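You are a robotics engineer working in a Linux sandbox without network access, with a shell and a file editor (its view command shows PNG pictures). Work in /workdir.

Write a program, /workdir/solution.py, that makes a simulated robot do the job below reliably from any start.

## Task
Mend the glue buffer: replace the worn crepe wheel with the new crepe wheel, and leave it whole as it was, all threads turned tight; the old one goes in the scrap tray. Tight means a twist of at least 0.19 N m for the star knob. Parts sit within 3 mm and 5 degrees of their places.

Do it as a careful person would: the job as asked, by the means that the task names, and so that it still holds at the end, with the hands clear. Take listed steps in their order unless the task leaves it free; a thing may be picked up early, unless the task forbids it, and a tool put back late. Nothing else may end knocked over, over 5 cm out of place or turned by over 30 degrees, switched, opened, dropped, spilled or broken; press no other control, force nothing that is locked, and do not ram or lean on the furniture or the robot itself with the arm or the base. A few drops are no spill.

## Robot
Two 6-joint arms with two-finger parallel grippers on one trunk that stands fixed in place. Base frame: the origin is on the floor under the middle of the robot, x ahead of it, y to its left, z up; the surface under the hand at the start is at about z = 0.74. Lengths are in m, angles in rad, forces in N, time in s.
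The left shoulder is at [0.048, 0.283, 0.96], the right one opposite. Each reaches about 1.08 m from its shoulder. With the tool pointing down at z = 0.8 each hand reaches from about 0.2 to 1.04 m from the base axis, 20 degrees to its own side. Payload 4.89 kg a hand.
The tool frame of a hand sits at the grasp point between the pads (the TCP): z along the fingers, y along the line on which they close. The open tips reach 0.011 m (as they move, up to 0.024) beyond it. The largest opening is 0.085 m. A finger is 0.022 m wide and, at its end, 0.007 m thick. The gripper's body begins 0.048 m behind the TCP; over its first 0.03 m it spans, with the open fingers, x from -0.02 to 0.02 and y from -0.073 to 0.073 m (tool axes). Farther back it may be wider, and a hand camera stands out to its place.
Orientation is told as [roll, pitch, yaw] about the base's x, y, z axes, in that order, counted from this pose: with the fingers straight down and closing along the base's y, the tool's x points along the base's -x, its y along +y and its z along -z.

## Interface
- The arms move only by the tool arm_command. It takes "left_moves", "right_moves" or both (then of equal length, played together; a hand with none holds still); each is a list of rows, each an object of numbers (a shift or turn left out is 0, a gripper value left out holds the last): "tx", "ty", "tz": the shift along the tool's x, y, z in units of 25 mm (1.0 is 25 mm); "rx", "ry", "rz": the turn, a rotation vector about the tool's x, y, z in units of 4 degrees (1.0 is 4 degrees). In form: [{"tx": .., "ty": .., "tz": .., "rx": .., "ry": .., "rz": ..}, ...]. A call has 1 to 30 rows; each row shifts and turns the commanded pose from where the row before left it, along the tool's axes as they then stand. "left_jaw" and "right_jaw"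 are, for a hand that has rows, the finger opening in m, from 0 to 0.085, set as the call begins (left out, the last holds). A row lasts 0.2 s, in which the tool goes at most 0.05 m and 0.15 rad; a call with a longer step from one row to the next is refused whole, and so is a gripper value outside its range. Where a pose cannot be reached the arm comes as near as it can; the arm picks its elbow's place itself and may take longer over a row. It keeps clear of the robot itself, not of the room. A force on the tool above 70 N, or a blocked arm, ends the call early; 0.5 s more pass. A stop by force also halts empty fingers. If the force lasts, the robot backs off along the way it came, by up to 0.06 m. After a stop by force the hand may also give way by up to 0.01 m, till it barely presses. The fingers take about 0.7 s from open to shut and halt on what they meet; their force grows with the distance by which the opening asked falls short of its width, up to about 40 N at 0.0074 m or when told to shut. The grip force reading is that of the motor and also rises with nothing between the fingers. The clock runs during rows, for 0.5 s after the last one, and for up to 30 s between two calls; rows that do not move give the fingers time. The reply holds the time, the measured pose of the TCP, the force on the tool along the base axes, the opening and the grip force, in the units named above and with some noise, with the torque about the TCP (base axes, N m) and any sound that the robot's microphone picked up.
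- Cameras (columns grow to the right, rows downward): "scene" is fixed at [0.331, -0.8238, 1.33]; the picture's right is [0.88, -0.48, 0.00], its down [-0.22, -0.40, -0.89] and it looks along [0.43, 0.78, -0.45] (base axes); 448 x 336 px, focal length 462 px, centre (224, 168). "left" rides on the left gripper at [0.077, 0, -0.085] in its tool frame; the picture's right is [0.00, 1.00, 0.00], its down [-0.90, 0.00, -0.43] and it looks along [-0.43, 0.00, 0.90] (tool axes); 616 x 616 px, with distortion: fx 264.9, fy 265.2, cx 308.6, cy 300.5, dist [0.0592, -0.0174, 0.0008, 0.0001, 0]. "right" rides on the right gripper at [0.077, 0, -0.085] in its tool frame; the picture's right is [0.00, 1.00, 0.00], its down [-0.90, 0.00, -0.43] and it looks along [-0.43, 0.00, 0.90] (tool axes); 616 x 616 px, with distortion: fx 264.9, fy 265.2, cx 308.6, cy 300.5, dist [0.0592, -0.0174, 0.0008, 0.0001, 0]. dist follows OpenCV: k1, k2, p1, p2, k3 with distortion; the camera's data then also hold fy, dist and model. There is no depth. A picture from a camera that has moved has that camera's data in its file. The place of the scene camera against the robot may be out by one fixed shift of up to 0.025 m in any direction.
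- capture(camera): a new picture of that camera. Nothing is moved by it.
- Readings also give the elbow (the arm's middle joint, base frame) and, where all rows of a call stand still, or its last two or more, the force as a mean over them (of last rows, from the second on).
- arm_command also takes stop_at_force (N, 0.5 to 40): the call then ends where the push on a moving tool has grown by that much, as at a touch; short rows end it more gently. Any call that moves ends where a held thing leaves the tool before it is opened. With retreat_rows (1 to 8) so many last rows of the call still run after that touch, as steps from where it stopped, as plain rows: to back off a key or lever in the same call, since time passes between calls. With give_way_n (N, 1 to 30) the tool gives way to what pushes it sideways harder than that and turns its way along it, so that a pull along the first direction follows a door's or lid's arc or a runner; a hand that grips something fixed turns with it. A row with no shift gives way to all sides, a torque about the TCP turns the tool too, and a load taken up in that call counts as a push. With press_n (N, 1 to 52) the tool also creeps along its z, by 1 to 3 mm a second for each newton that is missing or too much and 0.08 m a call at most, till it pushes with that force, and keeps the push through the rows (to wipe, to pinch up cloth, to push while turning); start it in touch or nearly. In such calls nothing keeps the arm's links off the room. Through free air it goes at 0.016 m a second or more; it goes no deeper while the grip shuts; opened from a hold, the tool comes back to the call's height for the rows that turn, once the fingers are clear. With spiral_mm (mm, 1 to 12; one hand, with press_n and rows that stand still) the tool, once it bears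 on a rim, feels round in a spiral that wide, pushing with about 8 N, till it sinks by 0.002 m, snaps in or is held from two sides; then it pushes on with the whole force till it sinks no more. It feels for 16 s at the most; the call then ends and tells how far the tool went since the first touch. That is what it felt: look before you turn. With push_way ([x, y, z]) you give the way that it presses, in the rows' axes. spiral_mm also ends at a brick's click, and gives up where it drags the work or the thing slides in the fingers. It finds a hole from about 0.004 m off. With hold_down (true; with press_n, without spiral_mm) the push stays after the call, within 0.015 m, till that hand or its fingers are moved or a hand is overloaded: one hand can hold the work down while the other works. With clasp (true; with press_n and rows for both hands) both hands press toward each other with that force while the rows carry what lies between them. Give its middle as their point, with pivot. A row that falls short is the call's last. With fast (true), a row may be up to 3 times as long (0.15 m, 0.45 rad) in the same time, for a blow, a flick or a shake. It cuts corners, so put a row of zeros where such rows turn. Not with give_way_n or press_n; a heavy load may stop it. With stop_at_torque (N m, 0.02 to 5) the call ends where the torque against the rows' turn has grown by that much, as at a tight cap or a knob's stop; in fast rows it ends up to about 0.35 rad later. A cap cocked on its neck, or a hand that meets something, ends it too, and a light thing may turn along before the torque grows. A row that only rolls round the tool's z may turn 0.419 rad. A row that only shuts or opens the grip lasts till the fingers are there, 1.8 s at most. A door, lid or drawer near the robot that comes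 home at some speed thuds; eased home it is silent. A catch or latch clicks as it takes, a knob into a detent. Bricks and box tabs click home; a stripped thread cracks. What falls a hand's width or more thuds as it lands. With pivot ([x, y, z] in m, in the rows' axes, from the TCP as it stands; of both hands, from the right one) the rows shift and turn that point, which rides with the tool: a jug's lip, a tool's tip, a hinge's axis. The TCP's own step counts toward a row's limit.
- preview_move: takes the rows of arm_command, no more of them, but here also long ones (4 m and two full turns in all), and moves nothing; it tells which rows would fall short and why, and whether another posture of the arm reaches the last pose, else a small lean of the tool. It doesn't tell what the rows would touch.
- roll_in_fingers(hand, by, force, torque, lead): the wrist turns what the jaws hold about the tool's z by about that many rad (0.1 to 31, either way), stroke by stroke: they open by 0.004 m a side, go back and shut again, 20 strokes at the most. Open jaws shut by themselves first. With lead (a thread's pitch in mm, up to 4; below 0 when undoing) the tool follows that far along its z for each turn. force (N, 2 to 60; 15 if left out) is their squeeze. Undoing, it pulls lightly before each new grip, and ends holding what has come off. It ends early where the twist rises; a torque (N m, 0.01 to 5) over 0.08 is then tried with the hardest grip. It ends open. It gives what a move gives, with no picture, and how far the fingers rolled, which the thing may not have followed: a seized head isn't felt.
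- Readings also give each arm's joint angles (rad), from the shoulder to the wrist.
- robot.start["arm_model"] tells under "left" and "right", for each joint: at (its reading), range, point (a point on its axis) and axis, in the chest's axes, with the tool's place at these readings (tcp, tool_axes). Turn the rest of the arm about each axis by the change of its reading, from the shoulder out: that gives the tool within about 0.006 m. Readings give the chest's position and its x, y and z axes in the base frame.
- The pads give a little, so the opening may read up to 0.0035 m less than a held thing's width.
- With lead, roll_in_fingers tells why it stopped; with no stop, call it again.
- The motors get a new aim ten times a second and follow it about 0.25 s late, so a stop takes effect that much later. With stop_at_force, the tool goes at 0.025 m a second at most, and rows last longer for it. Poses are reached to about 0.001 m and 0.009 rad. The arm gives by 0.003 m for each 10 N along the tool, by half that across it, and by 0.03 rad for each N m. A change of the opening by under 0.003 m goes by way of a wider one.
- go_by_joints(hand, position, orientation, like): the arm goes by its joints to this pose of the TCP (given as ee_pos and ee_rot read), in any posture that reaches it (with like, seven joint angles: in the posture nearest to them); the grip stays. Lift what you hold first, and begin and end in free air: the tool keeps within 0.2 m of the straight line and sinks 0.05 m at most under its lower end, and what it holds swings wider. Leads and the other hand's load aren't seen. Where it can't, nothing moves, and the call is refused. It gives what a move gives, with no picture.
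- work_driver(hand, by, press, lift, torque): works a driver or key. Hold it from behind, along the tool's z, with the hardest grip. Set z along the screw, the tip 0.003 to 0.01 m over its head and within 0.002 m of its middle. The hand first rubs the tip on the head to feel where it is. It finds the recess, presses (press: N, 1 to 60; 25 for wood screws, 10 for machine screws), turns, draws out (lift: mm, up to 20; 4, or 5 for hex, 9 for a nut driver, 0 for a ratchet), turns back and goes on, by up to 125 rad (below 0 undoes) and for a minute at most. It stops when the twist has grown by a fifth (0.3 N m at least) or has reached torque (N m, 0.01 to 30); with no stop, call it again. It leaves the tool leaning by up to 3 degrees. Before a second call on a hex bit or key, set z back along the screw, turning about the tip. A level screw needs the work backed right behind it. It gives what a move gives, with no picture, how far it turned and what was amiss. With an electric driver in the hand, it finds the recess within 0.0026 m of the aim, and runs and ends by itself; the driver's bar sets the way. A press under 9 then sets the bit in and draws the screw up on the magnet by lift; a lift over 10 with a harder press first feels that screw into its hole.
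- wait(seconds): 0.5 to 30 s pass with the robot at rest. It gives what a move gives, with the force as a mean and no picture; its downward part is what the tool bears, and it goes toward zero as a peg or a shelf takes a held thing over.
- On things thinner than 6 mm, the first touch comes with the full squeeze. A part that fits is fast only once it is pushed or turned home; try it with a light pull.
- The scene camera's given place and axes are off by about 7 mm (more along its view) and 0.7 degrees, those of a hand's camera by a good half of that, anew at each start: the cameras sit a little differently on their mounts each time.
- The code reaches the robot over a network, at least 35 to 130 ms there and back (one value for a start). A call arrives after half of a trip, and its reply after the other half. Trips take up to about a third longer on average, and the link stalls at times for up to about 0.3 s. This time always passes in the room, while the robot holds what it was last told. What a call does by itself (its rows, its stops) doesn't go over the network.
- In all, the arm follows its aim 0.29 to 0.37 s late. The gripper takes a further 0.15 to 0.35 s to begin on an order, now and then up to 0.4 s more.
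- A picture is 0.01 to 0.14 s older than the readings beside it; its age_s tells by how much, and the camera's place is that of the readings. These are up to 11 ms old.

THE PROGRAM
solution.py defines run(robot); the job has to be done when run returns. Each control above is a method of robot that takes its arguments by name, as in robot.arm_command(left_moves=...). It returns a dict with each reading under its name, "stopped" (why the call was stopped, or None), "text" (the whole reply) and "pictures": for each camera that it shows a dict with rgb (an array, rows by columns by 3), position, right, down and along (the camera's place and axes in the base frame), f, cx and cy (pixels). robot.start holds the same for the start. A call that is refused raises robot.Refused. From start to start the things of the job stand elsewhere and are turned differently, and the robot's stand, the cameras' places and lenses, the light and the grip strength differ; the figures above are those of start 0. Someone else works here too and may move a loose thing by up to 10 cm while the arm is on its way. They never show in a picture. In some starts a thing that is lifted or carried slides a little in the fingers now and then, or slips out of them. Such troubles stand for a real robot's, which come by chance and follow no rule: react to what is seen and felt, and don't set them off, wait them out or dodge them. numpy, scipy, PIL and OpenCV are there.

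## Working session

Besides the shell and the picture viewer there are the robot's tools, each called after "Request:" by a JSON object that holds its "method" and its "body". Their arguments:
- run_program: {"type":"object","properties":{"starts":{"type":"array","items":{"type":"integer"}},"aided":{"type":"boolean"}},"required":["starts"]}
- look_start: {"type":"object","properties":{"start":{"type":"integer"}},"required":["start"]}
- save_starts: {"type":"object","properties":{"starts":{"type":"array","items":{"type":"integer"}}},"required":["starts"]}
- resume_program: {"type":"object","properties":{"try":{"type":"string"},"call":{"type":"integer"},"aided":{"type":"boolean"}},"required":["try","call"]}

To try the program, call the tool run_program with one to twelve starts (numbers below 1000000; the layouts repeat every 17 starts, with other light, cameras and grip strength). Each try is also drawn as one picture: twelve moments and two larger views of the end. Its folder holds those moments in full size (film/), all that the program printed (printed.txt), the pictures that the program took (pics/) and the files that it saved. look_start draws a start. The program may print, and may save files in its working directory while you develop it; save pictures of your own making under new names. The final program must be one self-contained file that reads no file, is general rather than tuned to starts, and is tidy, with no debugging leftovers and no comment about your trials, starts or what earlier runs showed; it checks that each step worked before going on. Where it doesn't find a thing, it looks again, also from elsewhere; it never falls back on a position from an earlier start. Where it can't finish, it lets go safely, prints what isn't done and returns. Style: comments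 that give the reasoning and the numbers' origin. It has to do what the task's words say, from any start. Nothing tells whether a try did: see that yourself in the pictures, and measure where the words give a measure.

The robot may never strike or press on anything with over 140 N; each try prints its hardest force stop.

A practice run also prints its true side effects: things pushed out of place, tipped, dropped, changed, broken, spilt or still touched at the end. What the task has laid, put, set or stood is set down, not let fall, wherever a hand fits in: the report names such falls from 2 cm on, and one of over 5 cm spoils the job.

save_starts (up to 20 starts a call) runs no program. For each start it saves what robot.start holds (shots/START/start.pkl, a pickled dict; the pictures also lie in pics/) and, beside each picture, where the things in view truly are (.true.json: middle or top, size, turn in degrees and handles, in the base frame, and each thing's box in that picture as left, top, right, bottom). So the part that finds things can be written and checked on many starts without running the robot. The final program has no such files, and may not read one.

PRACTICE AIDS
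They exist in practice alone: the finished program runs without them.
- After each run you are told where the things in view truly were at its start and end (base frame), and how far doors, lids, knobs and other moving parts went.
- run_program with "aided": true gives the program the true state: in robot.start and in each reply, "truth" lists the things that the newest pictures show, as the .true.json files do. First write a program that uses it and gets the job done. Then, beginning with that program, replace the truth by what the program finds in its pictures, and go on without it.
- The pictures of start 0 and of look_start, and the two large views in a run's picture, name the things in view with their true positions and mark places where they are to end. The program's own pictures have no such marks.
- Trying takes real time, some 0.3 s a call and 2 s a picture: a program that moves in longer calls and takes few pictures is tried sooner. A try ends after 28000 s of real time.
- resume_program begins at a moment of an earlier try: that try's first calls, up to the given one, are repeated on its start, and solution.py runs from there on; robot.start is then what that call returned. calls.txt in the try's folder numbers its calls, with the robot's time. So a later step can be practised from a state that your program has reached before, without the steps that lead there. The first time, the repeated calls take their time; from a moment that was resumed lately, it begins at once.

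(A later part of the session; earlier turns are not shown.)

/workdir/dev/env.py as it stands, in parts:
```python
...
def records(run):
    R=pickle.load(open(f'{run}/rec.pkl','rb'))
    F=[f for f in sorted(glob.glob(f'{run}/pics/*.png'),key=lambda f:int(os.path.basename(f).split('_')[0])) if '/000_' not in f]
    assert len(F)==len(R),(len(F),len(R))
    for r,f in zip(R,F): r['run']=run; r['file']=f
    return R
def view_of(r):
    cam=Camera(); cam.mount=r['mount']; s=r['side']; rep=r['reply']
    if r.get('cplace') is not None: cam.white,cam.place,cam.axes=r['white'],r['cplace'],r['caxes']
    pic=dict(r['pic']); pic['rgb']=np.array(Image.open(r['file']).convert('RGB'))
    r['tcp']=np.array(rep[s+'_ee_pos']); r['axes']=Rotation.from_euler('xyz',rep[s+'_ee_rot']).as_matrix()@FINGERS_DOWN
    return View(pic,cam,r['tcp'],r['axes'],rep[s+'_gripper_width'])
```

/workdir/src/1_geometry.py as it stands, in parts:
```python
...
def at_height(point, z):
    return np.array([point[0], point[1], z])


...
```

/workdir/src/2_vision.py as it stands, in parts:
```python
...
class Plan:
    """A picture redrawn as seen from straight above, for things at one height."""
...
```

```bash
cd /workdir && cat src/5_job.py
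```

```text
# ---------------------------------------------------------------- the job

# Stances for calibrating a camera on a target, as (yaw from the arm's azimuth, height over the
# knob's top, step along the heading, lean). Opposite yaws part the camera's shift from the
# target's place; different heights and leans part the camera's turn from its shift.
CALIBRATION_STANCES = [(0, 0.09, -0.02, 0.1), (0, 0.035, -0.03, 0.35), (0, 0.035, 0, 0),
                       (1.75, 0.04, 0.06, 0), (2.4, 0.035, 0, 0),
                       (-1.75, 0.04, 0.06, 0), (-2.4, 0.035, 0, 0)]

# Places from which a hand's camera overlooks the bench, 0.39 m above it.
LOOKOUTS = {"right": [(0.64, -0.12), (0.52, -0.30), (0.52, 0.02), (0.72, -0.28), (0.40, -0.12)],
            "left": [(0.64, 0.20), (0.52, 0.05), (0.70, 0.36), (0.48, 0.32), (0.45, -0.08)]}

# Where the parts are laid aside if there is room, from the spindle: in front of the buffer,
# and the worn wheel to the left, where both hands reach it.
ASIDE = {STAR_KNOB: (-0.21, -0.06), STEEL_FLANGE: (-0.21, 0.0),
         WORN_WHEEL: (-0.21, 0.16), NEW_WHEEL: (-0.21, -0.16)}

# Ways in which a part may have slid between the pads: along the tool's x, along its z, and
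# turned about its y. A fit reaches about 3 mm and 0.1 rad from each.
SLIDES = [(x, z, turn) for turn in (0, 0.18, -0.18) for z in (0, 0.005, 0.01) for x in (0, 0.005, -0.005)]

ATTEMPTS = 5


class WheelChange:
    def __init__(self, robot):
        self.places = {}
        self.right, self.left = Hand(robot, "right", self.places), Hand(robot, "left", self.places)
        self.table = TABLE_GUESS
        self.spindle = None  # middle of the collar, on which the wheel sits
        self.shaft_yaw = None
        self.attempt = 0  # of the step at hand

    # ------------------------------------------------------------ getting about

    @property
    def knob_top(self):
        return self.table + COLLAR + WHOLE_STACK.height

    def clear_height(self, hand):
        """TCP height at which fingers and load pass 15 mm above the knob's place."""
        return self.knob_top + 0.015 + (hand.grasp.foot[2] if hand.held else 0.024)

    def travel(self, hand, point, axes, jaw=None):
        """Up, across and down, so that nothing is swept off the bench."""
        level = self.clear_height(hand)
        if apart(hand.aim, point) > 0.02:
            if hand.aim[2] < level - 0.005:
                hand.move(hand.within_reach(at_height(hand.aim, level)))
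            if point[2] < level - 0.005:
                hand.move(hand.within_reach(at_height(point, level)), axes, jaw)
                if hand.feel(point + 0.003 * UP, 8, stride=0.01):
                    raise Trouble(f"something is in the {hand.side} hand's way")
        hand.move(point, axes, jaw)

    def carry(self, hand, goal, yaw):
        """Lift the held part and bring it over goal, upright and turned to yaw.

        It goes low over the table and high only across the buffer, so that a part that
        slips has a short fall onto level ground.
        """
        low = self.table + 0.055  # clears a wheel (40 mm), even after sliding by 10 mm
        high = self.knob_top + 0.01
        via, turned, last = [], hand.held_pose.yaw, None
        for place in np.linspace(hand.held_pose.foot, goal, 100):
            level = high if apart(place, self.spindle) < BUFFER_RADIUS + 0.05 else low  # a wheel's radius more
            if level != last:
                via += [hand.tool_for(at_height(place, z), turned) for z in (last, level) if z]
            turned, last = yaw if level == low else turned, level
        hand.move(*hand.tool_for(at_height(goal, last), yaw), via=via)

    def look_from(self, hand, point, axes):
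        self.travel(hand, hand.within_reach(point), axes, OPEN)
        return hand.look()

    def park(self, hand):
        self.travel(hand, np.array([0.42, hand.base[1], self.table + 0.55]), pointing_down(0), OPEN)

    def overlook(self, hand):
        """Pictures of the whole bench, from one lookout after the other."""
        for x, y in LOOKOUTS[hand.side]:
            yield self.look_from(hand, np.array([x, y, self.table + 0.39]), pointing_down(0, 0.1))

    def roomy_yaw(self, hand, point):
        """The yaw that keeps fingers and camera clear of the buffer and the other parts."""
        def room(yaw):
            ahead, side = heading(yaw), heading(yaw + np.pi / 2)
            fingers, camera = [point + 0.06 * side, point - 0.06 * side], point - 0.09 * ahead
            gaps = [apart(corner, self.spindle) - BUFFER_RADIUS for corner in fingers + [camera]]
            gaps += [apart(finger, foot) - 0.03 for finger in fingers for foot in self.places.values()
                     if apart(foot, point) > 0.03]
            return min(min(gaps), 0.03)

        # Where there is a choice, each attempt comes from another side than the one before.
        middle, liked = hand.azimuth(point), (0, 1.3, -0.7, 0.7, -1.3)[self.attempt]
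        turns = np.radians(np.arange(-120, 121, 15))
        return middle + max(turns, key=lambda turn: room(middle + turn) - 0.003 * abs(turn - liked))

    # ------------------------------------------------------------ finding things

    def calibrate(self, hand, thing, foot):
        """Find how the camera sits on its mount, from views round a thing. Returns its pose, or None."""
        top = UP * thing.shape.height
        views, pixels = [], []
        for turn, height, step, lean in CALIBRATION_STANCES:
            yaw = hand.azimuth(foot) + turn
            stance = at_height(foot, self.knob_top + height) + step * heading(yaw)
            view = self.look_from(hand, stance, pointing_down(yaw, lean))
            places = candidates(view, thing, foot, 0.07, count=1)
            if places:
                views.append(view)
                pixels.append(view.project(places[0] + top))
            elif not views:
                return None
        if len(views) < 5:
            return None

        def misses(x):
            seen = [view.project(foot + top + x[6:], x[:6]) for view in views]
            return np.r_[np.ravel(np.subtract(seen, pixels)), x[:6] / MOUNT_SPREAD]

        rough = least_squares(misses, np.zeros(9), x_scale=1e-3, loss="soft_l1").x
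        hand.camera.mount = rough[:6]
        found = fit_any_yaw(thing, thing.shape, views, Pose.upright(foot + rough[6:]), UPRIGHT,
                            with_mount=True, reaches=(6, 5, 4, 3, 3, 2, 2, 1.5, 1.5))
        note("calibrated", hand.side, found.mount * 1000, found.pose.foot, found.match)  # dev
        # The poorest of seven views sees less than a single good one.
        if found.match < GOOD_MATCH - 0.15:
            hand.camera.mount = np.zeros(6)
            return None
        hand.camera.mount = found.mount
        return found.pose

    def find_spindle(self):
        hand = self.right
        self.park(self.left)
        for view in self.overlook(hand):
            for foot in candidates(view, STACK, at_height(hand.tcp, self.table + COLLAR), 0.35, count=1):
                pose = self.calibrate(hand, STACK, foot)
                if pose:
                    self.spindle, self.table = pose.foot, pose.foot[2] - COLLAR
                    self.places.update(dict.fromkeys((STAR_KNOB, STEEL_FLANGE, WORN_WHEEL), pose.foot))
                    return
        raise Trouble("the buffer's spindle was not found")

    def sight(self, hand, thing):
        """Places where the thing may be: first near its last one, then anywhere on the bench."""
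        def guesses(view, middle, half):
            yield from candidates(view, thing, at_height(middle, self.table), half, count=2)
            if apart(middle, self.spindle) < half:  # it may have dropped on the housing
                yield from candidates(view, thing, self.spindle + HOUSING_TOP * UP, 0.11, count=1)

        if thing in self.places:
            above = at_height(self.places[thing], self.table + 0.23)
            yield from guesses(self.look_from(hand, above, pointing_down(hand.azimuth(above))), above, 0.15)
        for view in self.overlook(hand):
            yield from guesses(view, hand.tcp, 0.35)

    def find(self, hand, thing):
        """Pose of a loose part, seen from just above it; the hand stays there."""
        for foot in self.sight(hand, thing):
            # Look again after every approach: someone may move the part meanwhile.
            for _ in range(4):
                hover = foot + (thing.shape.height + 0.04) * UP
                view = self.look_from(hand, hover, pointing_down(self.roomy_yaw(hand, foot)))
                pose = locate(view, thing, foot, 0.05) or locate(view, thing, foot, 0.13)
                if pose is None:
                    break
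                self.places[thing] = pose.foot
                if apart(pose.foot, foot) < 0.015:
                    return pose
                foot = pose.foot
        raise Trouble(f"the {thing.name} was not found")

    def on_spindle(self, thing):
        """Pose of the part if it is anywhere along the spindle, else None."""
        hand = self.right
        above = at_height(self.spindle, self.knob_top + 0.04)
        # One view from nearly straight above and one from 30 degrees aside, to tell the height.
        views = []
        for turn, step in ((-1.6, 0.05), (0, 0)):
            yaw = hand.azimuth(self.spindle) + turn
            views.append(self.look_from(hand, above + step * heading(yaw), pointing_down(yaw)))
        poses = [Pose.upright(self.spindle + z * UP) for z in np.arange(thing.seat, STUD_TOP + 0.004, 0.006)]
        pose = first_fit(thing, thing.mounted, views, poses, (UPRIGHT, LOOSE))
        note("on spindle", thing.name, pose and [(pose.foot - self.seat(thing)) * 1000, np.degrees(pose.yaw), np.degrees(pose.tilt)])  # dev
        return pose

    def free_spot(self, hand, thing):
        """A bare place on the table for the thing, with room for the hand."""
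        wish = at_height(self.spindle[:2] + ASIDE[thing], self.table)
        view = self.look_from(hand, wish + 0.33 * UP, pointing_down(0))
        plan = Plan(view, wish, 0.3, self.table, 0.002)
        edges = np.hypot(*plan.slopes()).max(2) > 0.03
        bare = np.pad(plan.hue(GREY) & (plan.light > 0.6) & ~edges, 1).astype(np.uint8)
        room = cv2.distanceTransform(bare, cv2.DIST_L2, 5)[1:-1, 1:-1] * plan.cell
        for foot in self.places.values():  # the steel flange hardly shows on the table
            room = np.minimum(room, np.linalg.norm(plan.points - foot, axis=2) - 0.03)
        merit = 5 * np.minimum(room, 0.09) - np.linalg.norm(plan.points - wish, axis=2)
        best = np.unravel_index(merit.argmax(), merit.shape)
        note("free spot", plan.points[best], room[best])  # dev
        if room[best] < 0.055:  # a wheel's radius, and what the hand may be off
            raise Trouble("there is no free place on the table")
        return plan.points[best]

    def check_grasp(self, hand):
        """See how the part sits in the fingers now; it may have slid. Returns whether it was seen."""
        thing, expected = hand.held, hand.held_pose
        poses = []
        for x, z, turn in SLIDES:
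            swing = turn_by(turn * hand.axes[:, 1])
            foot = hand.tcp + swing @ (expected.foot - hand.tcp) + hand.axes @ [x, 0, z]
            poses.append(Pose(foot, swing @ expected.axes))
        pose = first_fit(thing, thing.shape, [hand.look()], poses, [LOOSE])
        note("in hand", thing.name, pose and [(pose.foot - expected.foot) @ hand.axes * 1000, np.degrees(turn_of(pose.axes @ expected.axes.T) @ hand.axes), pose.foot])  # dev
        if pose:
            hand.note_grasp(pose)
        return pose is not None

    # ------------------------------------------------------------ picking and placing

    def take_hold(self, hand, thing, pose, yaw):
        """Come down round the part, along its axis, and shut the fingers on it."""
        up = pose.axes[:, 2]
        axes = turn_by(np.cross(UP, up)) @ pointing_down(yaw)
        self.travel(hand, pose.foot + (thing.shape.height + 0.03) * up, axes, thing.width + 0.02)
        if hand.feel(pose.foot + (thing.tips + tip_reach(thing.width)) * up, 8):
            raise Trouble(f"the fingers met something on their way to the {thing.name}")
        hand.grip(thing, pose)

    def pick_up(self, hand, thing):
        pose = self.find(hand, thing)
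        self.take_hold(hand, thing, pose, yaw_of(hand.aim_axes @ FINGERS_DOWN))

    def set_down(self, hand, foot):
        """Stand the held part on a surface, letting go only once it touches."""
        yaw = hand.held_yaw(self.roomy_yaw(hand, foot))
        self.carry(hand, foot, yaw)
        self.check_grasp(hand)
        # At 45 mm the part is still above whatever may have been put there.
        hand.move(*hand.tool_for(foot + 0.045 * UP, hand.held_pose.yaw))
        touched = hand.feel(hand.aim - 0.055 * UP, 4, stride=0.003)
        note("set down", hand.held.name, touched, (hand.held_pose.foot - foot) * 1000)  # dev
        if not touched or hand.held_pose.foot[2] > foot[2] + 0.009:  # the thinnest part has 12 mm
            raise Trouble(f"the {hand.held.name} met no level ground")
        hand.release()
        hand.move(hand.aim + 0.04 * UP)

    # ------------------------------------------------------------ work at the spindle

    def seat(self, thing):
        return self.spindle + thing.seat * UP

    def held_height(self):
        """Of the part in the right hand, above the collar."""
        return self.right.held_pose.foot[2] - self.spindle[2]

    def grip_knob(self, height, turn):
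        """Grip the knob anew, height above its seat, with the wrist turned from its middle."""
        hand = self.right
        middle = hand.azimuth(self.spindle)
        foot = self.seat(STAR_KNOB) + height * UP
        hand.release()
        hand.roll(wrap(yaw_of(hand.aim_axes @ FINGERS_DOWN) - middle) - turn)
        hand.move(foot + (STAR_KNOB.tips + tip_reach(STAR_KNOB.width)) * UP, pointing_down(middle + turn))
        hand.grip(STAR_KNOB, Pose.upright(foot))

    def knob_is_free(self):
        """Pull by 4 mm: a thread holds the hand back with some 7 N, a free knob follows."""
        hand = self.right
        before = hand.tcp[2]
        hand.play([(-0.004 * UP, np.zeros(3)), STILL, STILL])
        free = hand.tcp[2] - before > 0.002
        hand.play([(0.004 * UP, np.zeros(3))])
        return free

    def unscrew_knob(self, height):
        """Undo the knob, which stands height above its seat, till it comes away."""
        hand = self.right
        pose = Pose.upright(self.seat(STAR_KNOB) + height * UP)
        self.take_hold(hand, STAR_KNOB, pose, hand.azimuth(self.spindle) - STROKE / 2)
        for _ in range(14):  # the thread has eight strokes
            hand.roll(-STROKE, -FEED)
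            height = min(height + FEED, THREAD_LENGTH)
            if height > THREAD_LENGTH - 2 * FEED and self.knob_is_free():
                return
            self.grip_knob(height, -STROKE / 2)
        raise Trouble("the star knob does not come off")

    def lift_off(self):
        """Draw the held part straight up to the end of the stud, feeling whether it sticks."""
        hand = self.right
        for _ in range(4):
            rise = STUD_TOP - 0.001 - self.held_height()
            if rise < 0.001 or not hand.feel(hand.aim + rise * UP, 12, stride=0.005):
                return
        raise Trouble(f"the {hand.held.name} sticks on the spindle")

    def fetch(self, thing):
        """Get the part into the right hand, from the spindle or from wherever else it is."""
        hand = self.right
        near_spindle = thing in self.places and apart(self.places[thing], self.spindle) < 0.05
        pose = self.on_spindle(thing) if near_spindle else None
        if pose is None:
            return self.pick_up(hand, thing)
        if thing is WORN_WHEEL and self.shaft_yaw is None:
            self.shaft_yaw = pose.yaw  # its square bore shows better than the bare shaft will
        if thing is STAR_KNOB:
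            self.unscrew_knob(pose.foot[2] - self.seat(thing)[2])
        else:
            self.take_hold(hand, thing, pose, hand.azimuth(self.spindle))
        return self.lift_off()

    def take_off(self, thing):
        spot = self.free_spot(self.right, thing)
        self.fetch(thing)
        self.set_down(self.right, spot)

    def lower_onto_spindle(self, rim, goal):
        """Thread the held part over the spindle: it enters at rim and ends at goal, above the collar."""
        hand, thing = self.right, self.right.held

        def push(force):
            way = self.held_height() - goal + 0.004  # 4 mm beyond home, to build up the force
            hand.feel(hand.aim - way * UP, force, stride=0.003)
            note("pushed", thing.name, force, (self.held_height() - goal) * 1000)  # dev

        # The square bore has 0.05 rad of play either way.
        for twist in (0, 0.045, -0.045):
            self.carry(hand, hand.held_pose.foot, hand.held_pose.yaw)
            if not self.check_grasp(hand):
                raise Trouble(f"the {thing.name} sits badly in the fingers")
            yaw = hand.held_yaw(hand.azimuth(self.spindle))
            if thing is NEW_WHEEL:
                yaw += wrap(self.shaft_yaw - yaw, thing.period) + twist
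            self.carry(hand, self.spindle, yaw)
            hand.move(*hand.tool_for(self.spindle + (STUD_TOP + 0.01) * UP, yaw))
            push(5)
            if self.held_height() > rim - 0.002:
                hand.play([STILL] * 5, press_n=10, spiral_mm=3)
                note("spiral", thing.name, (self.held_height() - goal) * 1000)  # dev
            if goal + 0.0015 < self.held_height() < rim - 0.002:  # on, but rubbing
                push(15)
            if self.held_height() > goal + 0.002:
                self.check_grasp(hand)  # it may be home all the same, having slid
            if self.held_height() < goal + 0.003:
                return
            self.lift_off()
        raise Trouble(f"the {thing.name} does not go on")

    def check_seat(self, thing):
        """Of the 3 mm and 5 degrees allowed, 1 mm and 2.4 degrees are left for the camera's error."""
        pose = self.on_spindle(thing)
        if pose is None or np.linalg.norm(pose.foot - self.seat(thing)) > 0.002 or pose.tilt > 0.045:
            raise Trouble(f"the {thing.name} is not on its seat")

    def put_on(self, thing):
        self.fetch(thing)
        self.lower_onto_spindle(SHAFT_TOP if thing is NEW_WHEEL else STUD_TOP, thing.seat)
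        self.right.release()
        self.check_seat(thing)

    def run_knob_down(self):
        """Start the knob on its thread, and turn it till it meets the flange."""
        hand = self.right
        for _ in range(3):
            self.grip_knob(THREAD_LENGTH, STROKE / 2)
            hand.roll(STROKE, FEED + 0.001, 0.25, stop_at_torque=0.12)  # 1 mm more presses with 3 N
            if not self.knob_is_free():
                break
        else:
            raise Trouble("the star knob's thread did not take")
        height = THREAD_LENGTH - FEED
        for _ in range(12):
            self.grip_knob(height, STROKE / 2)
            # The running thread takes 0.05 N m.
            if not hand.roll(STROKE, FEED, 0.25, stop_at_torque=0.12):
                height = max(height - FEED, 0)
            elif height < 0.003:
                return
        raise Trouble("the star knob does not run down its thread")

    def tighten_knob(self):
        """Turn on in steps of 2 degrees, which add some 0.04 N m each."""
        hand = self.right
        self.grip_knob(0, STROKE / 2)
        twists = [0, 0]
        for _ in range(45):  # enough for the fingers to ride over one lobe and catch again
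            hand.roll(0.035)
            twists.append(hand.reading("torque")[2])
            if np.mean(twists[-3:]) > TIGHT:
                return
        raise Trouble("the star knob does not get tight")

    def screw_on_knob(self):
        self.fetch(STAR_KNOB)
        self.lower_onto_spindle(STUD_TOP, STAR_KNOB.seat + THREAD_LENGTH)
        self.run_knob_down()
        self.tighten_knob()
        self.right.release()
        self.check_seat(STAR_KNOB)

    # ------------------------------------------------------------ the scrap tray

    def sight_tray(self):
        for view in self.overlook(self.left):
            floor, _ = locate_tray(view, at_height(self.left.tcp, self.table))
            if floor is not None:
                return floor
        raise Trouble("the scrap tray was not found")

    def find_tray(self, floor):
        """The middle of the tray's floor, seen from above, and the picture."""
        hand = self.left
        for turn in (1.6, -1.6, 1.6, 0.8):
            # A step past the tray keeps the fingers out of the view; sideways, it costs no reach.
            yaw = hand.azimuth(floor) + turn
            view = self.look_from(hand, floor + 0.24 * UP + 0.06 * heading(yaw), pointing_down(yaw))
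            seen, whole = locate_tray(view, at_height(floor, self.table))
            if whole and apart(seen, floor) < 0.04:
                return seen, view
            floor = self.sight_tray() if seen is None else seen
        raise Trouble("the scrap tray cannot be seen whole")

    def scrap_worn_wheel(self):
        hand = self.left
        self.park(self.right)
        floor = self.sight_tray()
        if not hand.camera.mount.any():
            if not any(self.calibrate(hand, WORN_WHEEL, foot) for foot in self.sight(hand, WORN_WHEEL)):
                raise Trouble("the worn wheel was not found")
        floor, _ = self.find_tray(floor)
        self.pick_up(hand, WORN_WHEEL)
        self.set_down(hand, floor)
        floor, view = self.find_tray(floor)
        if not locate(view, WORN_WHEEL, floor, 0.03):  # the tray leaves it 25 mm of room a side
            raise Trouble("the worn wheel is not in the tray")

    # ------------------------------------------------------------ the whole job

    def let_go(self, hand):
        """After a mishap: stand a held part down where it is safe, and rise with the hand empty."""
        for _ in range(3):
            try:
                if hand.held:
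                    foot = hand.held_pose.foot
                    if apart(foot, self.spindle) < 0.006 and foot[2] < self.spindle[2] + STUD_TOP - 0.002:
                        hand.feel(hand.aim - STUD_TOP * UP, 5)  # the spindle guides it
                    else:
                        self.set_down(hand, self.free_spot(hand, hand.held))
                hand.release()
                level = max(hand.aim[2], self.clear_height(hand))
                return hand.move(hand.within_reach(at_height(hand.aim, level)))
            except Trouble as trouble:
                print(f"While letting go, {trouble}.")
                note("TROUBLE letting go", trouble)  # dev

    def persist(self, hand, step, *arguments):
        """Try a step till it works. Each attempt finds its part anew. Returns whether it did."""
        for self.attempt in range(ATTEMPTS):
            try:
                step(*arguments)
                return True
            except Trouble as trouble:
                print(f"Attempt {self.attempt + 1}: {trouble}.")
                note("TROUBLE", trouble)  # dev
                self.let_go(hand)
        return False

    def work(self):
        steps = [("find the spindle", self.find_spindle),
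                 ("take off the star knob", self.take_off, STAR_KNOB),
                 ("take off the flange", self.take_off, STEEL_FLANGE),
                 ("take off the worn wheel", self.take_off, WORN_WHEEL),
                 ("fit the new wheel", self.put_on, NEW_WHEEL),
                 ("fit the flange", self.put_on, STEEL_FLANGE),
                 ("screw the star knob tight", self.screw_on_knob)]
        while steps and self.persist(self.right, *steps[0][1:]):
            del steps[0]
        undone = [step[0] for step in steps]
        if "take off the worn wheel" in undone or not self.persist(self.left, self.scrap_worn_wheel):
            undone.append("put the worn wheel in the scrap tray")
        for hand in (self.left, self.right):
            if not self.persist(hand, self.park, hand):
                undone.append(f"take the {hand.side} hand away")
        print("Not done: " + "; ".join(undone) + "." if undone else "The wheel is changed.")


def run(robot):
    WheelChange(robot).work()
```

```bash
cd /workdir && cat dev/tail.py dev/env.py dev/t_odd.py dev/t_cand.py dev/exp_drop.py; ls runs | tail -50
```

```text
# ======== development harness (not part of the final program) ========
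import pickle, traceback
np.set_printoptions(precision=4, suppress=True, linewidth=220, legacy='1.25')
_LOG = open('log.txt', 'w'); _REC = []; _STATE = {'n': 0, 'truth': None}
def _fmt(a):
    if isinstance(a, (float, np.floating)): return f'{a:.3f}'
    if isinstance(a, (list, tuple)): return '[' + ' '.join(_fmt(x) for x in a) + ']'
    return str(a)
def note(*a):
    _LOG.write(' '.join(_fmt(x) for x in a) + '\n'); _LOG.flush()
def note_call(h, n, opt):
    r = h.reply; s = h.side
    ex = {k: v for k, v in r.items() if not k.startswith(('left', 'right', 'chest')) and k not in ('text', 'stopped', 'clock', 'truth', 'pictures', 'stops so far')}
    note(f"  #{_STATE['n']} t{r['clock']} {s[0]} n{n}", {k.split('_')[-1]: round(v, 3) for k, v in opt.items()} or '', r[s + '_ee_pos'], 'e', np.round((h.tcp - h.aim) * 1000, 1), r[s + '_ee_rot'], 'F', np.array(r.get(s + '_mean force', r[s + '_force'])), 'T', r[s + '_torque'][2], 'w', round(h.opening * 1000, 1), (r['stopped'] or '').split('): ')[-1][:150], {k[:40]: v for k, v in ex.items() if not k.startswith('stopped')} or '')
class _Robot:
    def __init__(s, r): s.r = r; s.start = r.start; s.Refused = r.Refused; s.last = r.start
    def __getattr__(s, name):
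        def call(**k):
            rep = getattr(s.r, name)(**k); _STATE['n'] += 1
            if name == 'capture':
                T = [t for t in rep.get('truth', []) if ('centre' in t or 'top' in t) and not t['name'].startswith(('felt', 'leaf'))]
                note(f"  #{_STATE['n']} capture", *[f"| {t['name'].split()[0]} {t.get('centre', t.get('top'))} y{t['yaw']} t{t.get('tilt', '')}" for t in T])
                _REC.append(dict(n=_STATE['n'], side=k['camera'], pic={a: b for a, b in rep['pictures'][k['camera']].items() if a != 'rgb'}, truth=T,
                                 reply={a: b for a, b in s.last.items() if a not in ('pictures', 'truth')}, where=[f.name for f in traceback.extract_stack()[-8:-1]], **_info(k['camera'])))
            else: s.last = rep
            return rep
        return call
_JOB = []
def _info(side):
    j = _JOB[0]; h = getattr(j, side, j.right)
    return dict(mount=h.camera.mount.copy(), white=h.camera.white, cplace=h.camera.place, caxes=h.camera.axes, held=h.held and h.held.name, grasp=h.grasp and (h.grasp.foot.copy(), h.grasp.axes.copy()), spindle=j.spindle, table=j.table)
_init = WheelChange.__init__
def _init2(s, robot): _init(s, robot); _JOB.append(s)
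WheelChange.__init__ = _init2
_run = run
def run(robot):
    try: _run(_Robot(robot))
    except Exception:
        note(traceback.format_exc()); print(traceback.format_exc()[-600:])
    pickle.dump(_REC, open('rec.pkl', 'wb'))
import sys,pickle,time,glob,os,json; sys.path.insert(0,'/workdir')
exec(''.join(open(f).read() for f in sorted(glob.glob('/workdir/src/[1-9]*.py'))))
from PIL import Image; from mont import mont
np.set_printoptions(precision=2,suppress=True,linewidth=200,legacy='1.25')
VERB=[False]
def note(*a):
    if VERB[0]: print(*a)
def draw(v,shape,pose,mount=None,z=3,half=75,label=None):
    P,_=shape.outline((v.place(mount)-pose.foot)@pose.axes); uv=v.project(pose.foot+P@pose.axes.T,mount)
    c=np.clip(uv.mean(0).astype(int),half,615-half); im=(255*(np.clip(v.rgb*(0.6+0.4*v.clear[...,None]),0,255)/255)**.7).astype(np.uint8)[c[1]-half:c[1]+half,c[0]-half:c[0]+half]
    im=cv2.resize(im,None,fx=z,fy=z,interpolation=cv2.INTER_CUBIC)
    for u in uv: cv2.circle(im,tuple(np.round((u-c+half+.5)*z-.5).astype(int)),1,(255,0,255),-1)
    if label: cv2.putText(im,label,(4,16),0,.55,(0,255,255),2)
    return im
def records(run):
    R=pickle.load(open(f'{run}/rec.pkl','rb'))
    F=[f for f in sorted(glob.glob(f'{run}/pics/*.png'),key=lambda f:int(os.path.basename(f).split('_')[0])) if '/000_' not in f]
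    assert len(F)==len(R),(len(F),len(R))
    for r,f in zip(R,F): r['run']=run; r['file']=f
    return R
def view_of(r):
    cam=Camera(); cam.mount=r['mount']; s=r['side']; rep=r['reply']
    if r.get('cplace') is not None: cam.white,cam.place,cam.axes=r['white'],r['cplace'],r['caxes']
    pic=dict(r['pic']); pic['rgb']=np.array(Image.open(r['file']).convert('RGB'))
    r['tcp']=np.array(rep[s+'_ee_pos']); r['axes']=Rotation.from_euler('xyz',rep[s+'_ee_rot']).as_matrix()@FINGERS_DOWN
    return View(pic,cam,r['tcp'],r['axes'],rep[s+'_gripper_width'])
exec(open('/workdir/dev/env.py').read())
TH={t.name:t for t in (NEW_WHEEL,WORN_WHEEL,STEEL_FLANGE,STAR_KNOB)}
KEY={'new wheel':'new','worn wheel':'worn','flange':'steel','star knob':'star'}
def cases(pattern='/workdir/runs/019_*'):
    out=[]
    for run in sorted(glob.glob(pattern)):
        R=records(run)
        for name in TH:
            rs=[r for r in R if r.get('target')==name]
            if len(rs)<3: continue
            T=[t for r in rs for t in r['truth'] if t['name'].startswith(KEY[name])]
            if T: out.append(dict(run=run,thing=TH[name],recs=rs,truth=T[-1],over=[r for r in R if r.get('target')=='overlook'],spindle=rs[0]['spindle']))
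    return out
def crop(v,c,half=70,z=2,label=None):
    u=np.clip(v.project(np.array(c)).astype(int),half,615-half)
    im=(255*(np.clip(v.rgb,0,255)/255)**.7).astype(np.uint8)[u[1]-half:u[1]+half,u[0]-half:u[0]+half]
    im=cv2.resize(im,(280,280),interpolation=cv2.INTER_CUBIC)
    if label: cv2.putText(im,label,(4,16),0,.5,(0,255,255),1)
    return im
if __name__=='__main__':
    C=cases()
    for name,out in (('star knob','a.png'),('wheel','b.png')):
        ims=[]
        for c in C:
            if name in c['thing'].name and c['truth']['tilt']>5:
                for r in c['recs'][:2]: ims.append(crop(view_of(r),c['truth']['centre'],45 if name=='star knob' else 85,label=f"{c['run'][-2:]} t{c['truth']['tilt']}"))
        while len(ims)%6: ims.append(ims[0]*0)
        Image.fromarray(np.vstack([np.hstack(ims[i:i+6]) for i in range(0,len(ims),6)])).save(out)
exec(open('/workdir/dev/t_odd.py').read().split("if __name__")[0])
LOG=[]
def note(*a): LOG.append(a)
# fallen-part candidates in overlook pictures
for run in sorted(glob.glob('runs/019_*'))+['runs/016_start19']+sorted(glob.glob('runs/017_start8')+glob.glob('runs/017_start1[01]')):
    R=records(run)
    rs=[r for r in R if r.get('target')=='overlook'][:2] or R[-2:]
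    for r in rs:
        v=view_of(r); sp=r['spindle']
        for name,th in TH.items():
            T=[t for t in r['truth'] if t['name'].startswith(KEY[name]) and t['centre'][2]>.7]
            if not T: continue
            t=T[0]; c=np.array(t['centre']); surf=.826 if c[2]>.82 else .74
            fallen=25<t['tilt']<(155 if name=='flange' else 181)
            if c[2]>.87 or (not fallen and name!='flange'): continue
            LOG.clear(); candidates(v,th.fallen if fallen else th.upright,at_height(r['tcp'],surf) if surf<.8 else at_height(sp,surf),.35 if surf<.8 else .11,count=4)
            print(run[-11:],f'{name:11s}',t['tilt'],' '.join(f"[{apart(p,c)*1000:.0f}mm {s:.2f}{' in' if apart(p,sp)<.085 else ''}{' far' if p[0]>sp[0]+.16 else ''}]" for _,p,s in LOG))

# ======== experiment: let parts go over the buffer, then take pictures of them ========
KEY = {STAR_KNOB: 'star', STEEL_FLANGE: 'steel', WORN_WHEEL: 'worn', NEW_WHEEL: 'new'}
def _truth(rep, thing):
    T = [t for t in rep['truth'] if t['name'].startswith(KEY[thing]) and 'centre' in t]
    return T[0] if T else None
def _see(self):
    h = self.right
    self.travel(h, np.array([0.56, -0.08, 1.13]), pointing_down(0, 0.1), OPEN)
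    h.look(); return {'truth': _REC[-1]['truth']}
def _drop(self, thing, rng, r=None):
    h = self.right
    r = rng.uniform(0.004, 0.115 if 'wheel' in thing.name else 0.095) if r is None else r; a = np.pi + rng.uniform(-.6, .6)
    if thing is NEW_WHEEL: a = np.pi + rng.uniform(.6, 1.6)
    self.carry(h, self.spindle + r * heading(a), h.held_yaw(h.azimuth(self.spindle)))
    w = h.held.width; self.places[thing] = h.held_pose.foot; h.held = None
    h.play([(0.04 * heading(a) @ h.aim_axes, np.zeros(3))] * 2 + [STILL] * 8, jaw=w + 0.01)
    rep = _see(self); t = _truth(rep, thing)
    note('DROP', _STATE['n'], KEY[thing], 'r', r, 'a', np.degrees(a), '->', t and [np.array(t['centre']) - at_height(self.spindle, .74), 'tilt', t['tilt']])
    return rep
def _work(self):
    h = self.right
    rng = np.random.default_rng(int(1e4 * abs(h.tcp[0] + h.tcp[1] * 7)) + 1)
    self.find_spindle()
    rep = _see(self)
    for thing in (STAR_KNOB, STEEL_FLANGE, WORN_WHEEL, NEW_WHEEL):
        try:
            for k in range(3):
                t = _truth(rep, thing)
                if t is None or t['tilt'] > 3: break
                foot = np.array(t['centre']) - UP * thing.shape.height / 2
                if k and foot[2] > 0.75: break
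                if thing is STAR_KNOB and k == 0: self.unscrew_knob(0); self.lift_off()
                elif foot[2] > 0.75: self.take_hold(h, thing, Pose.upright(foot), h.azimuth(foot)); self.lift_off()
                else: self.take_hold(h, thing, Pose.upright(foot), self.roomy_yaw(h, foot))
                rep = _drop(self, thing, rng, rng.uniform(.07, .095) if thing is STEEL_FLANGE else None)
        except Trouble as e:
            note('TROUBLE', e); h.release(); rep = _see(self)
    for k, view in zip(range(3), self.overlook(h)): _REC[-1]['target'] = 'overlook'
    for thing in KEY:
        t = _truth(rep, thing)
        if t is None or t['centre'][2] < .7: continue
        c = np.array(t['centre'])
        try:
            for turn, step in ((0, 0), (-1.6, 0.05), (1.6, 0.05)):
                yaw = h.azimuth(c) + turn
                z = max(c[2] + (0.10 if 'wheel' in thing.name else 0.08), self.knob_top + 0.03 if apart(c, self.spindle) < .17 else 0)
                self.look_from(h, at_height(c, z) + step * heading(yaw), pointing_down(yaw))
                _REC[-1]['target'] = thing.name
        except Trouble as e: note('TROUBLE', e)
WheelChange.work = _work
013_start1
013_start10
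013_start12
013_start4
013_start5
013_start7
013_start8
014_start10
014_start11
014_start13
014_start14
014_start15
014_start16
014_start17
014_start2
014_start3
014_start4
014_start5
014_start9
015_start18
015_start19
016_start17
016_start18
016_start19
016_start20
016_start21
016_start22
017_start0
017_start1
017_start10
017_start11
017_start2
017_start3
017_start4
017_start5
017_start6
017_start7
017_start8
017_start9
018_start9
019_start23
019_start24
019_start25
019_start26
019_start27
019_start28
019_start29
019_start30
019_start31
019_start32
```

```bash
cd /workdir && export OMP_NUM_THREADS=1 && python dev/t_cand.py 2>&1 | grep -v wheel; ls runs/019_start23/pics | head -50
```

```text
019_start23 flange      0 [1mm 0.99] [357mm 0.55] [45mm 0.42] [314mm 0.42 far]
019_start23 star knob   90 [422mm 0.67 far] [249mm 0.51] [129mm 0.46] [11mm 0.46]
019_start23 flange      0 [351mm 0.66] [43mm 0.40] [321mm 0.38] [68mm 0.36]
019_start23 star knob   90 [170mm 0.49] [116mm 0.46] [247mm 0.43] [11mm 0.34]
019_start24 flange      180 [3mm 1.00] [325mm 0.75 in] [144mm 0.72] [477mm 0.54]
019_start24 flange      180 [1mm 0.82] [149mm 0.72] [472mm 0.65] [188mm 0.38]
019_start26 flange      0 [21mm 0.84] [182mm 0.53 in] [328mm 0.33 far] [324mm 0.32]
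019_start26 flange      0 [39mm 0.90] [404mm 0.41] [210mm 0.37 in] [377mm 0.37]
019_start27 flange      0 [2mm 0.98] [183mm 0.94 in] [437mm 0.58] [106mm 0.52]
019_start27 star knob   90 [291mm 0.47] [241mm 0.45] [256mm 0.43] [7mm 0.37]
019_start27 flange      0 [2mm 0.98] [431mm 0.60] [63mm 0.48 in] [404mm 0.39]
019_start27 star knob   90 [250mm 0.57] [479mm 0.43] [448mm 0.38] [238mm 0.30]
019_start28 flange      180 [1mm 1.00] [191mm 0.77] [179mm 0.53 in] [436mm 0.43 far]
019_start28 star knob   180 [276mm 0.68 far] [18mm 0.54] [87mm 0.14] [220mm 0.11]
019_start28 flange      180 [2mm 0.90] [189mm 0.84 in] [455mm 0.66] [73mm 0.45 in]
019_start28 star knob   180 [192mm 0.46] [17mm 0.41] [218mm 0.32] [190mm 0.21]
019_start29 flange      180 [2mm 0.99] [362mm 0.60] [368mm 0.44 in] [244mm 0.34 in]
019_start29 star knob   180 [220mm 0.33] [19mm 0.17] [273mm 0.16] [345mm 0.14]
019_start29 flange      180 [627mm 0.52] [356mm 0.45] [224mm 0.44] [248mm 0.43 in]
019_start29 star knob   180 [357mm 0.59] [220mm 0.54] [284mm 0.49] [184mm 0.45]
019_start30 flange      180 [1mm 0.96] [146mm 0.93 in] [444mm 0.59] [171mm 0.39 in]
019_start30 star knob   180 [325mm 0.43] [12mm 0.28] [181mm 0.24] [324mm 0.22]
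019_start30 flange      180 [0mm 0.99] [435mm 0.54] [59mm 0.49 in] [148mm 0.34]
019_start30 star knob   180 [196mm 0.51] [225mm 0.43] [230mm 0.40] [14mm 0.33]
019_start31 flange      0 [65mm 0.77] [160mm 0.54 in] [1mm 0.42] [289mm 0.33 far]
019_start31 star knob   44 [2mm 0.80] [408mm 0.73 far] [217mm 0.31] [292mm 0.20]
019_start31 flange      0 [62mm 0.88] [368mm 0.55] [74mm 0.44 in] [338mm 0.41]
019_start31 star knob   44 [2mm 0.79] [143mm 0.48] [242mm 0.44] [181mm 0.38]
019_start32 star knob   90 [124mm 0.45] [206mm 0.41] [146mm 0.37] [11mm 0.31]
019_start32 star knob   90 [406mm 0.57] [127mm 0.51] [391mm 0.35] [153mm 0.33]
016_start19 flange      90 [443mm 0.72] [309mm 0.60] [390mm 0.54] [412mm 0.52]
016_start19 flange      90 [505mm 0.61] [466mm 0.55 far] [476mm 0.55 far] [243mm 0.52]
017_start10 flange      90 [290mm 0.60 in] [287mm 0.54] [125mm 0.48] [210mm 0.48]
017_start10 star knob   180 [100mm 0.57] [138mm 0.53] [369mm 0.43] [465mm 0.37]
017_start10 flange      90 [294mm 0.63 in] [286mm 0.58] [588mm 0.48] [3mm 0.48]
017_start10 star knob   180 [138mm 0.54] [84mm 0.52] [372mm 0.41] [474mm 0.33]
017_start11 flange      90 [197mm 0.68 in] [357mm 0.64 far] [321mm 0.61 far] [586mm 0.55]
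017_start11 star knob   180 [211mm 0.36] [17mm 0.32] [412mm 0.29 far] [114mm 0.26]
017_start11 flange      90 [359mm 0.69 far] [320mm 0.63 far] [194mm 0.62 in] [247mm 0.60]
017_start11 star knob   180 [228mm 0.33] [16mm 0.29] [184mm 0.27] [482mm 0.25 far]
/017_start8 flange      90 [137mm 0.63 in] [309mm 0.59] [132mm 0.54] [239mm 0.46]
/017_start8 star knob   90 [404mm 0.50] [460mm 0.48] [555mm 0.41] [611mm 0.34]
/017_start8 flange      90 [129mm 0.61] [138mm 0.59 in] [308mm 0.59] [240mm 0.46]
/017_start8 star knob   90 [405mm 0.57] [453mm 0.55] [557mm 0.39] [776mm 0.38]
000_left.json
000_left.png
000_right.json
000_right.png
000_scene.json
000_scene.png
003_right.json
003_right.png
006_right.json
006_right.png
008_right.json
008_right.png
010_right.json
010_right.png
013_right.json
013_right.png
015_right.json
015_right.png
019_right.json
019_right.png
021_right.json
021_right.png
024_right.json
024_right.png
093_right.json
093_right.png
104_right.json
104_right.png
116_right.json
116_right.png
128_right.json
128_right.png
140_right.json
140_right.png
151_right.json
151_right.png
161_right.json
161_right.png
172_right.json
172_right.png
174_right.json
174_right.png
176_right.json
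176_right.png
178_right.json
178_right.png
183_right.json
183_right.png
188_right.json
188_right.png
```

```bash
cd /workdir && export OMP_NUM_THREADS=1 && cat > dev/t_diff.py <<'EOF'
exec(open('/workdir/dev/t_odd.py').read().split("if __name__")[0])
ims=[]
for run in ['runs/019_start23','runs/019_start29','runs/017_start10','runs/017_start8']:
    R=records(run)
    rs=[r for r in R if r.get('target')=='overlook'][:1] or R[-2:-1]
    v0=view_of(R[0]); v1=view_of(rs[0]); v0.camera.mount=v1.camera.mount
    print(run,R[0]['tcp'],rs[0]['tcp'])
    mid=at_height(rs[0]['tcp'],.74)
    p0,p1=(Plan(v,mid,.4,.755,.002) for v in (v0,v1))
    d=np.abs(np.log(cv2.GaussianBlur(p1.rgb,(0,0),1)/cv2.GaussianBlur(p0.rgb,(0,0),1))).max(2)*(p0.seen&p1.seen)
    ims.append(np.hstack([np.clip(p0.rgb*150,0,255)[::-1,::-1],np.clip(p1.rgb*150,0,255)[::-1,::-1],np.dstack([np.clip(d*600,0,255)]*3)[::-1,::-1]]).astype(np.uint8))
Image.fromarray(np.vstack(ims)).save('a.png')
EOF
python dev/t_diff.py
```

```text
runs/019_start23 [ 0.64 -0.12  1.13] [ 0.64 -0.12  1.13]
runs/019_start29 [ 0.64 -0.12  1.13] [ 0.64 -0.12  1.13]
runs/017_start10 [ 0.56 -0.08  1.13] [ 0.56 -0.08  1.13]
runs/017_start8 [ 0.56 -0.08  1.13] [ 0.56 -0.08  1.13]
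```

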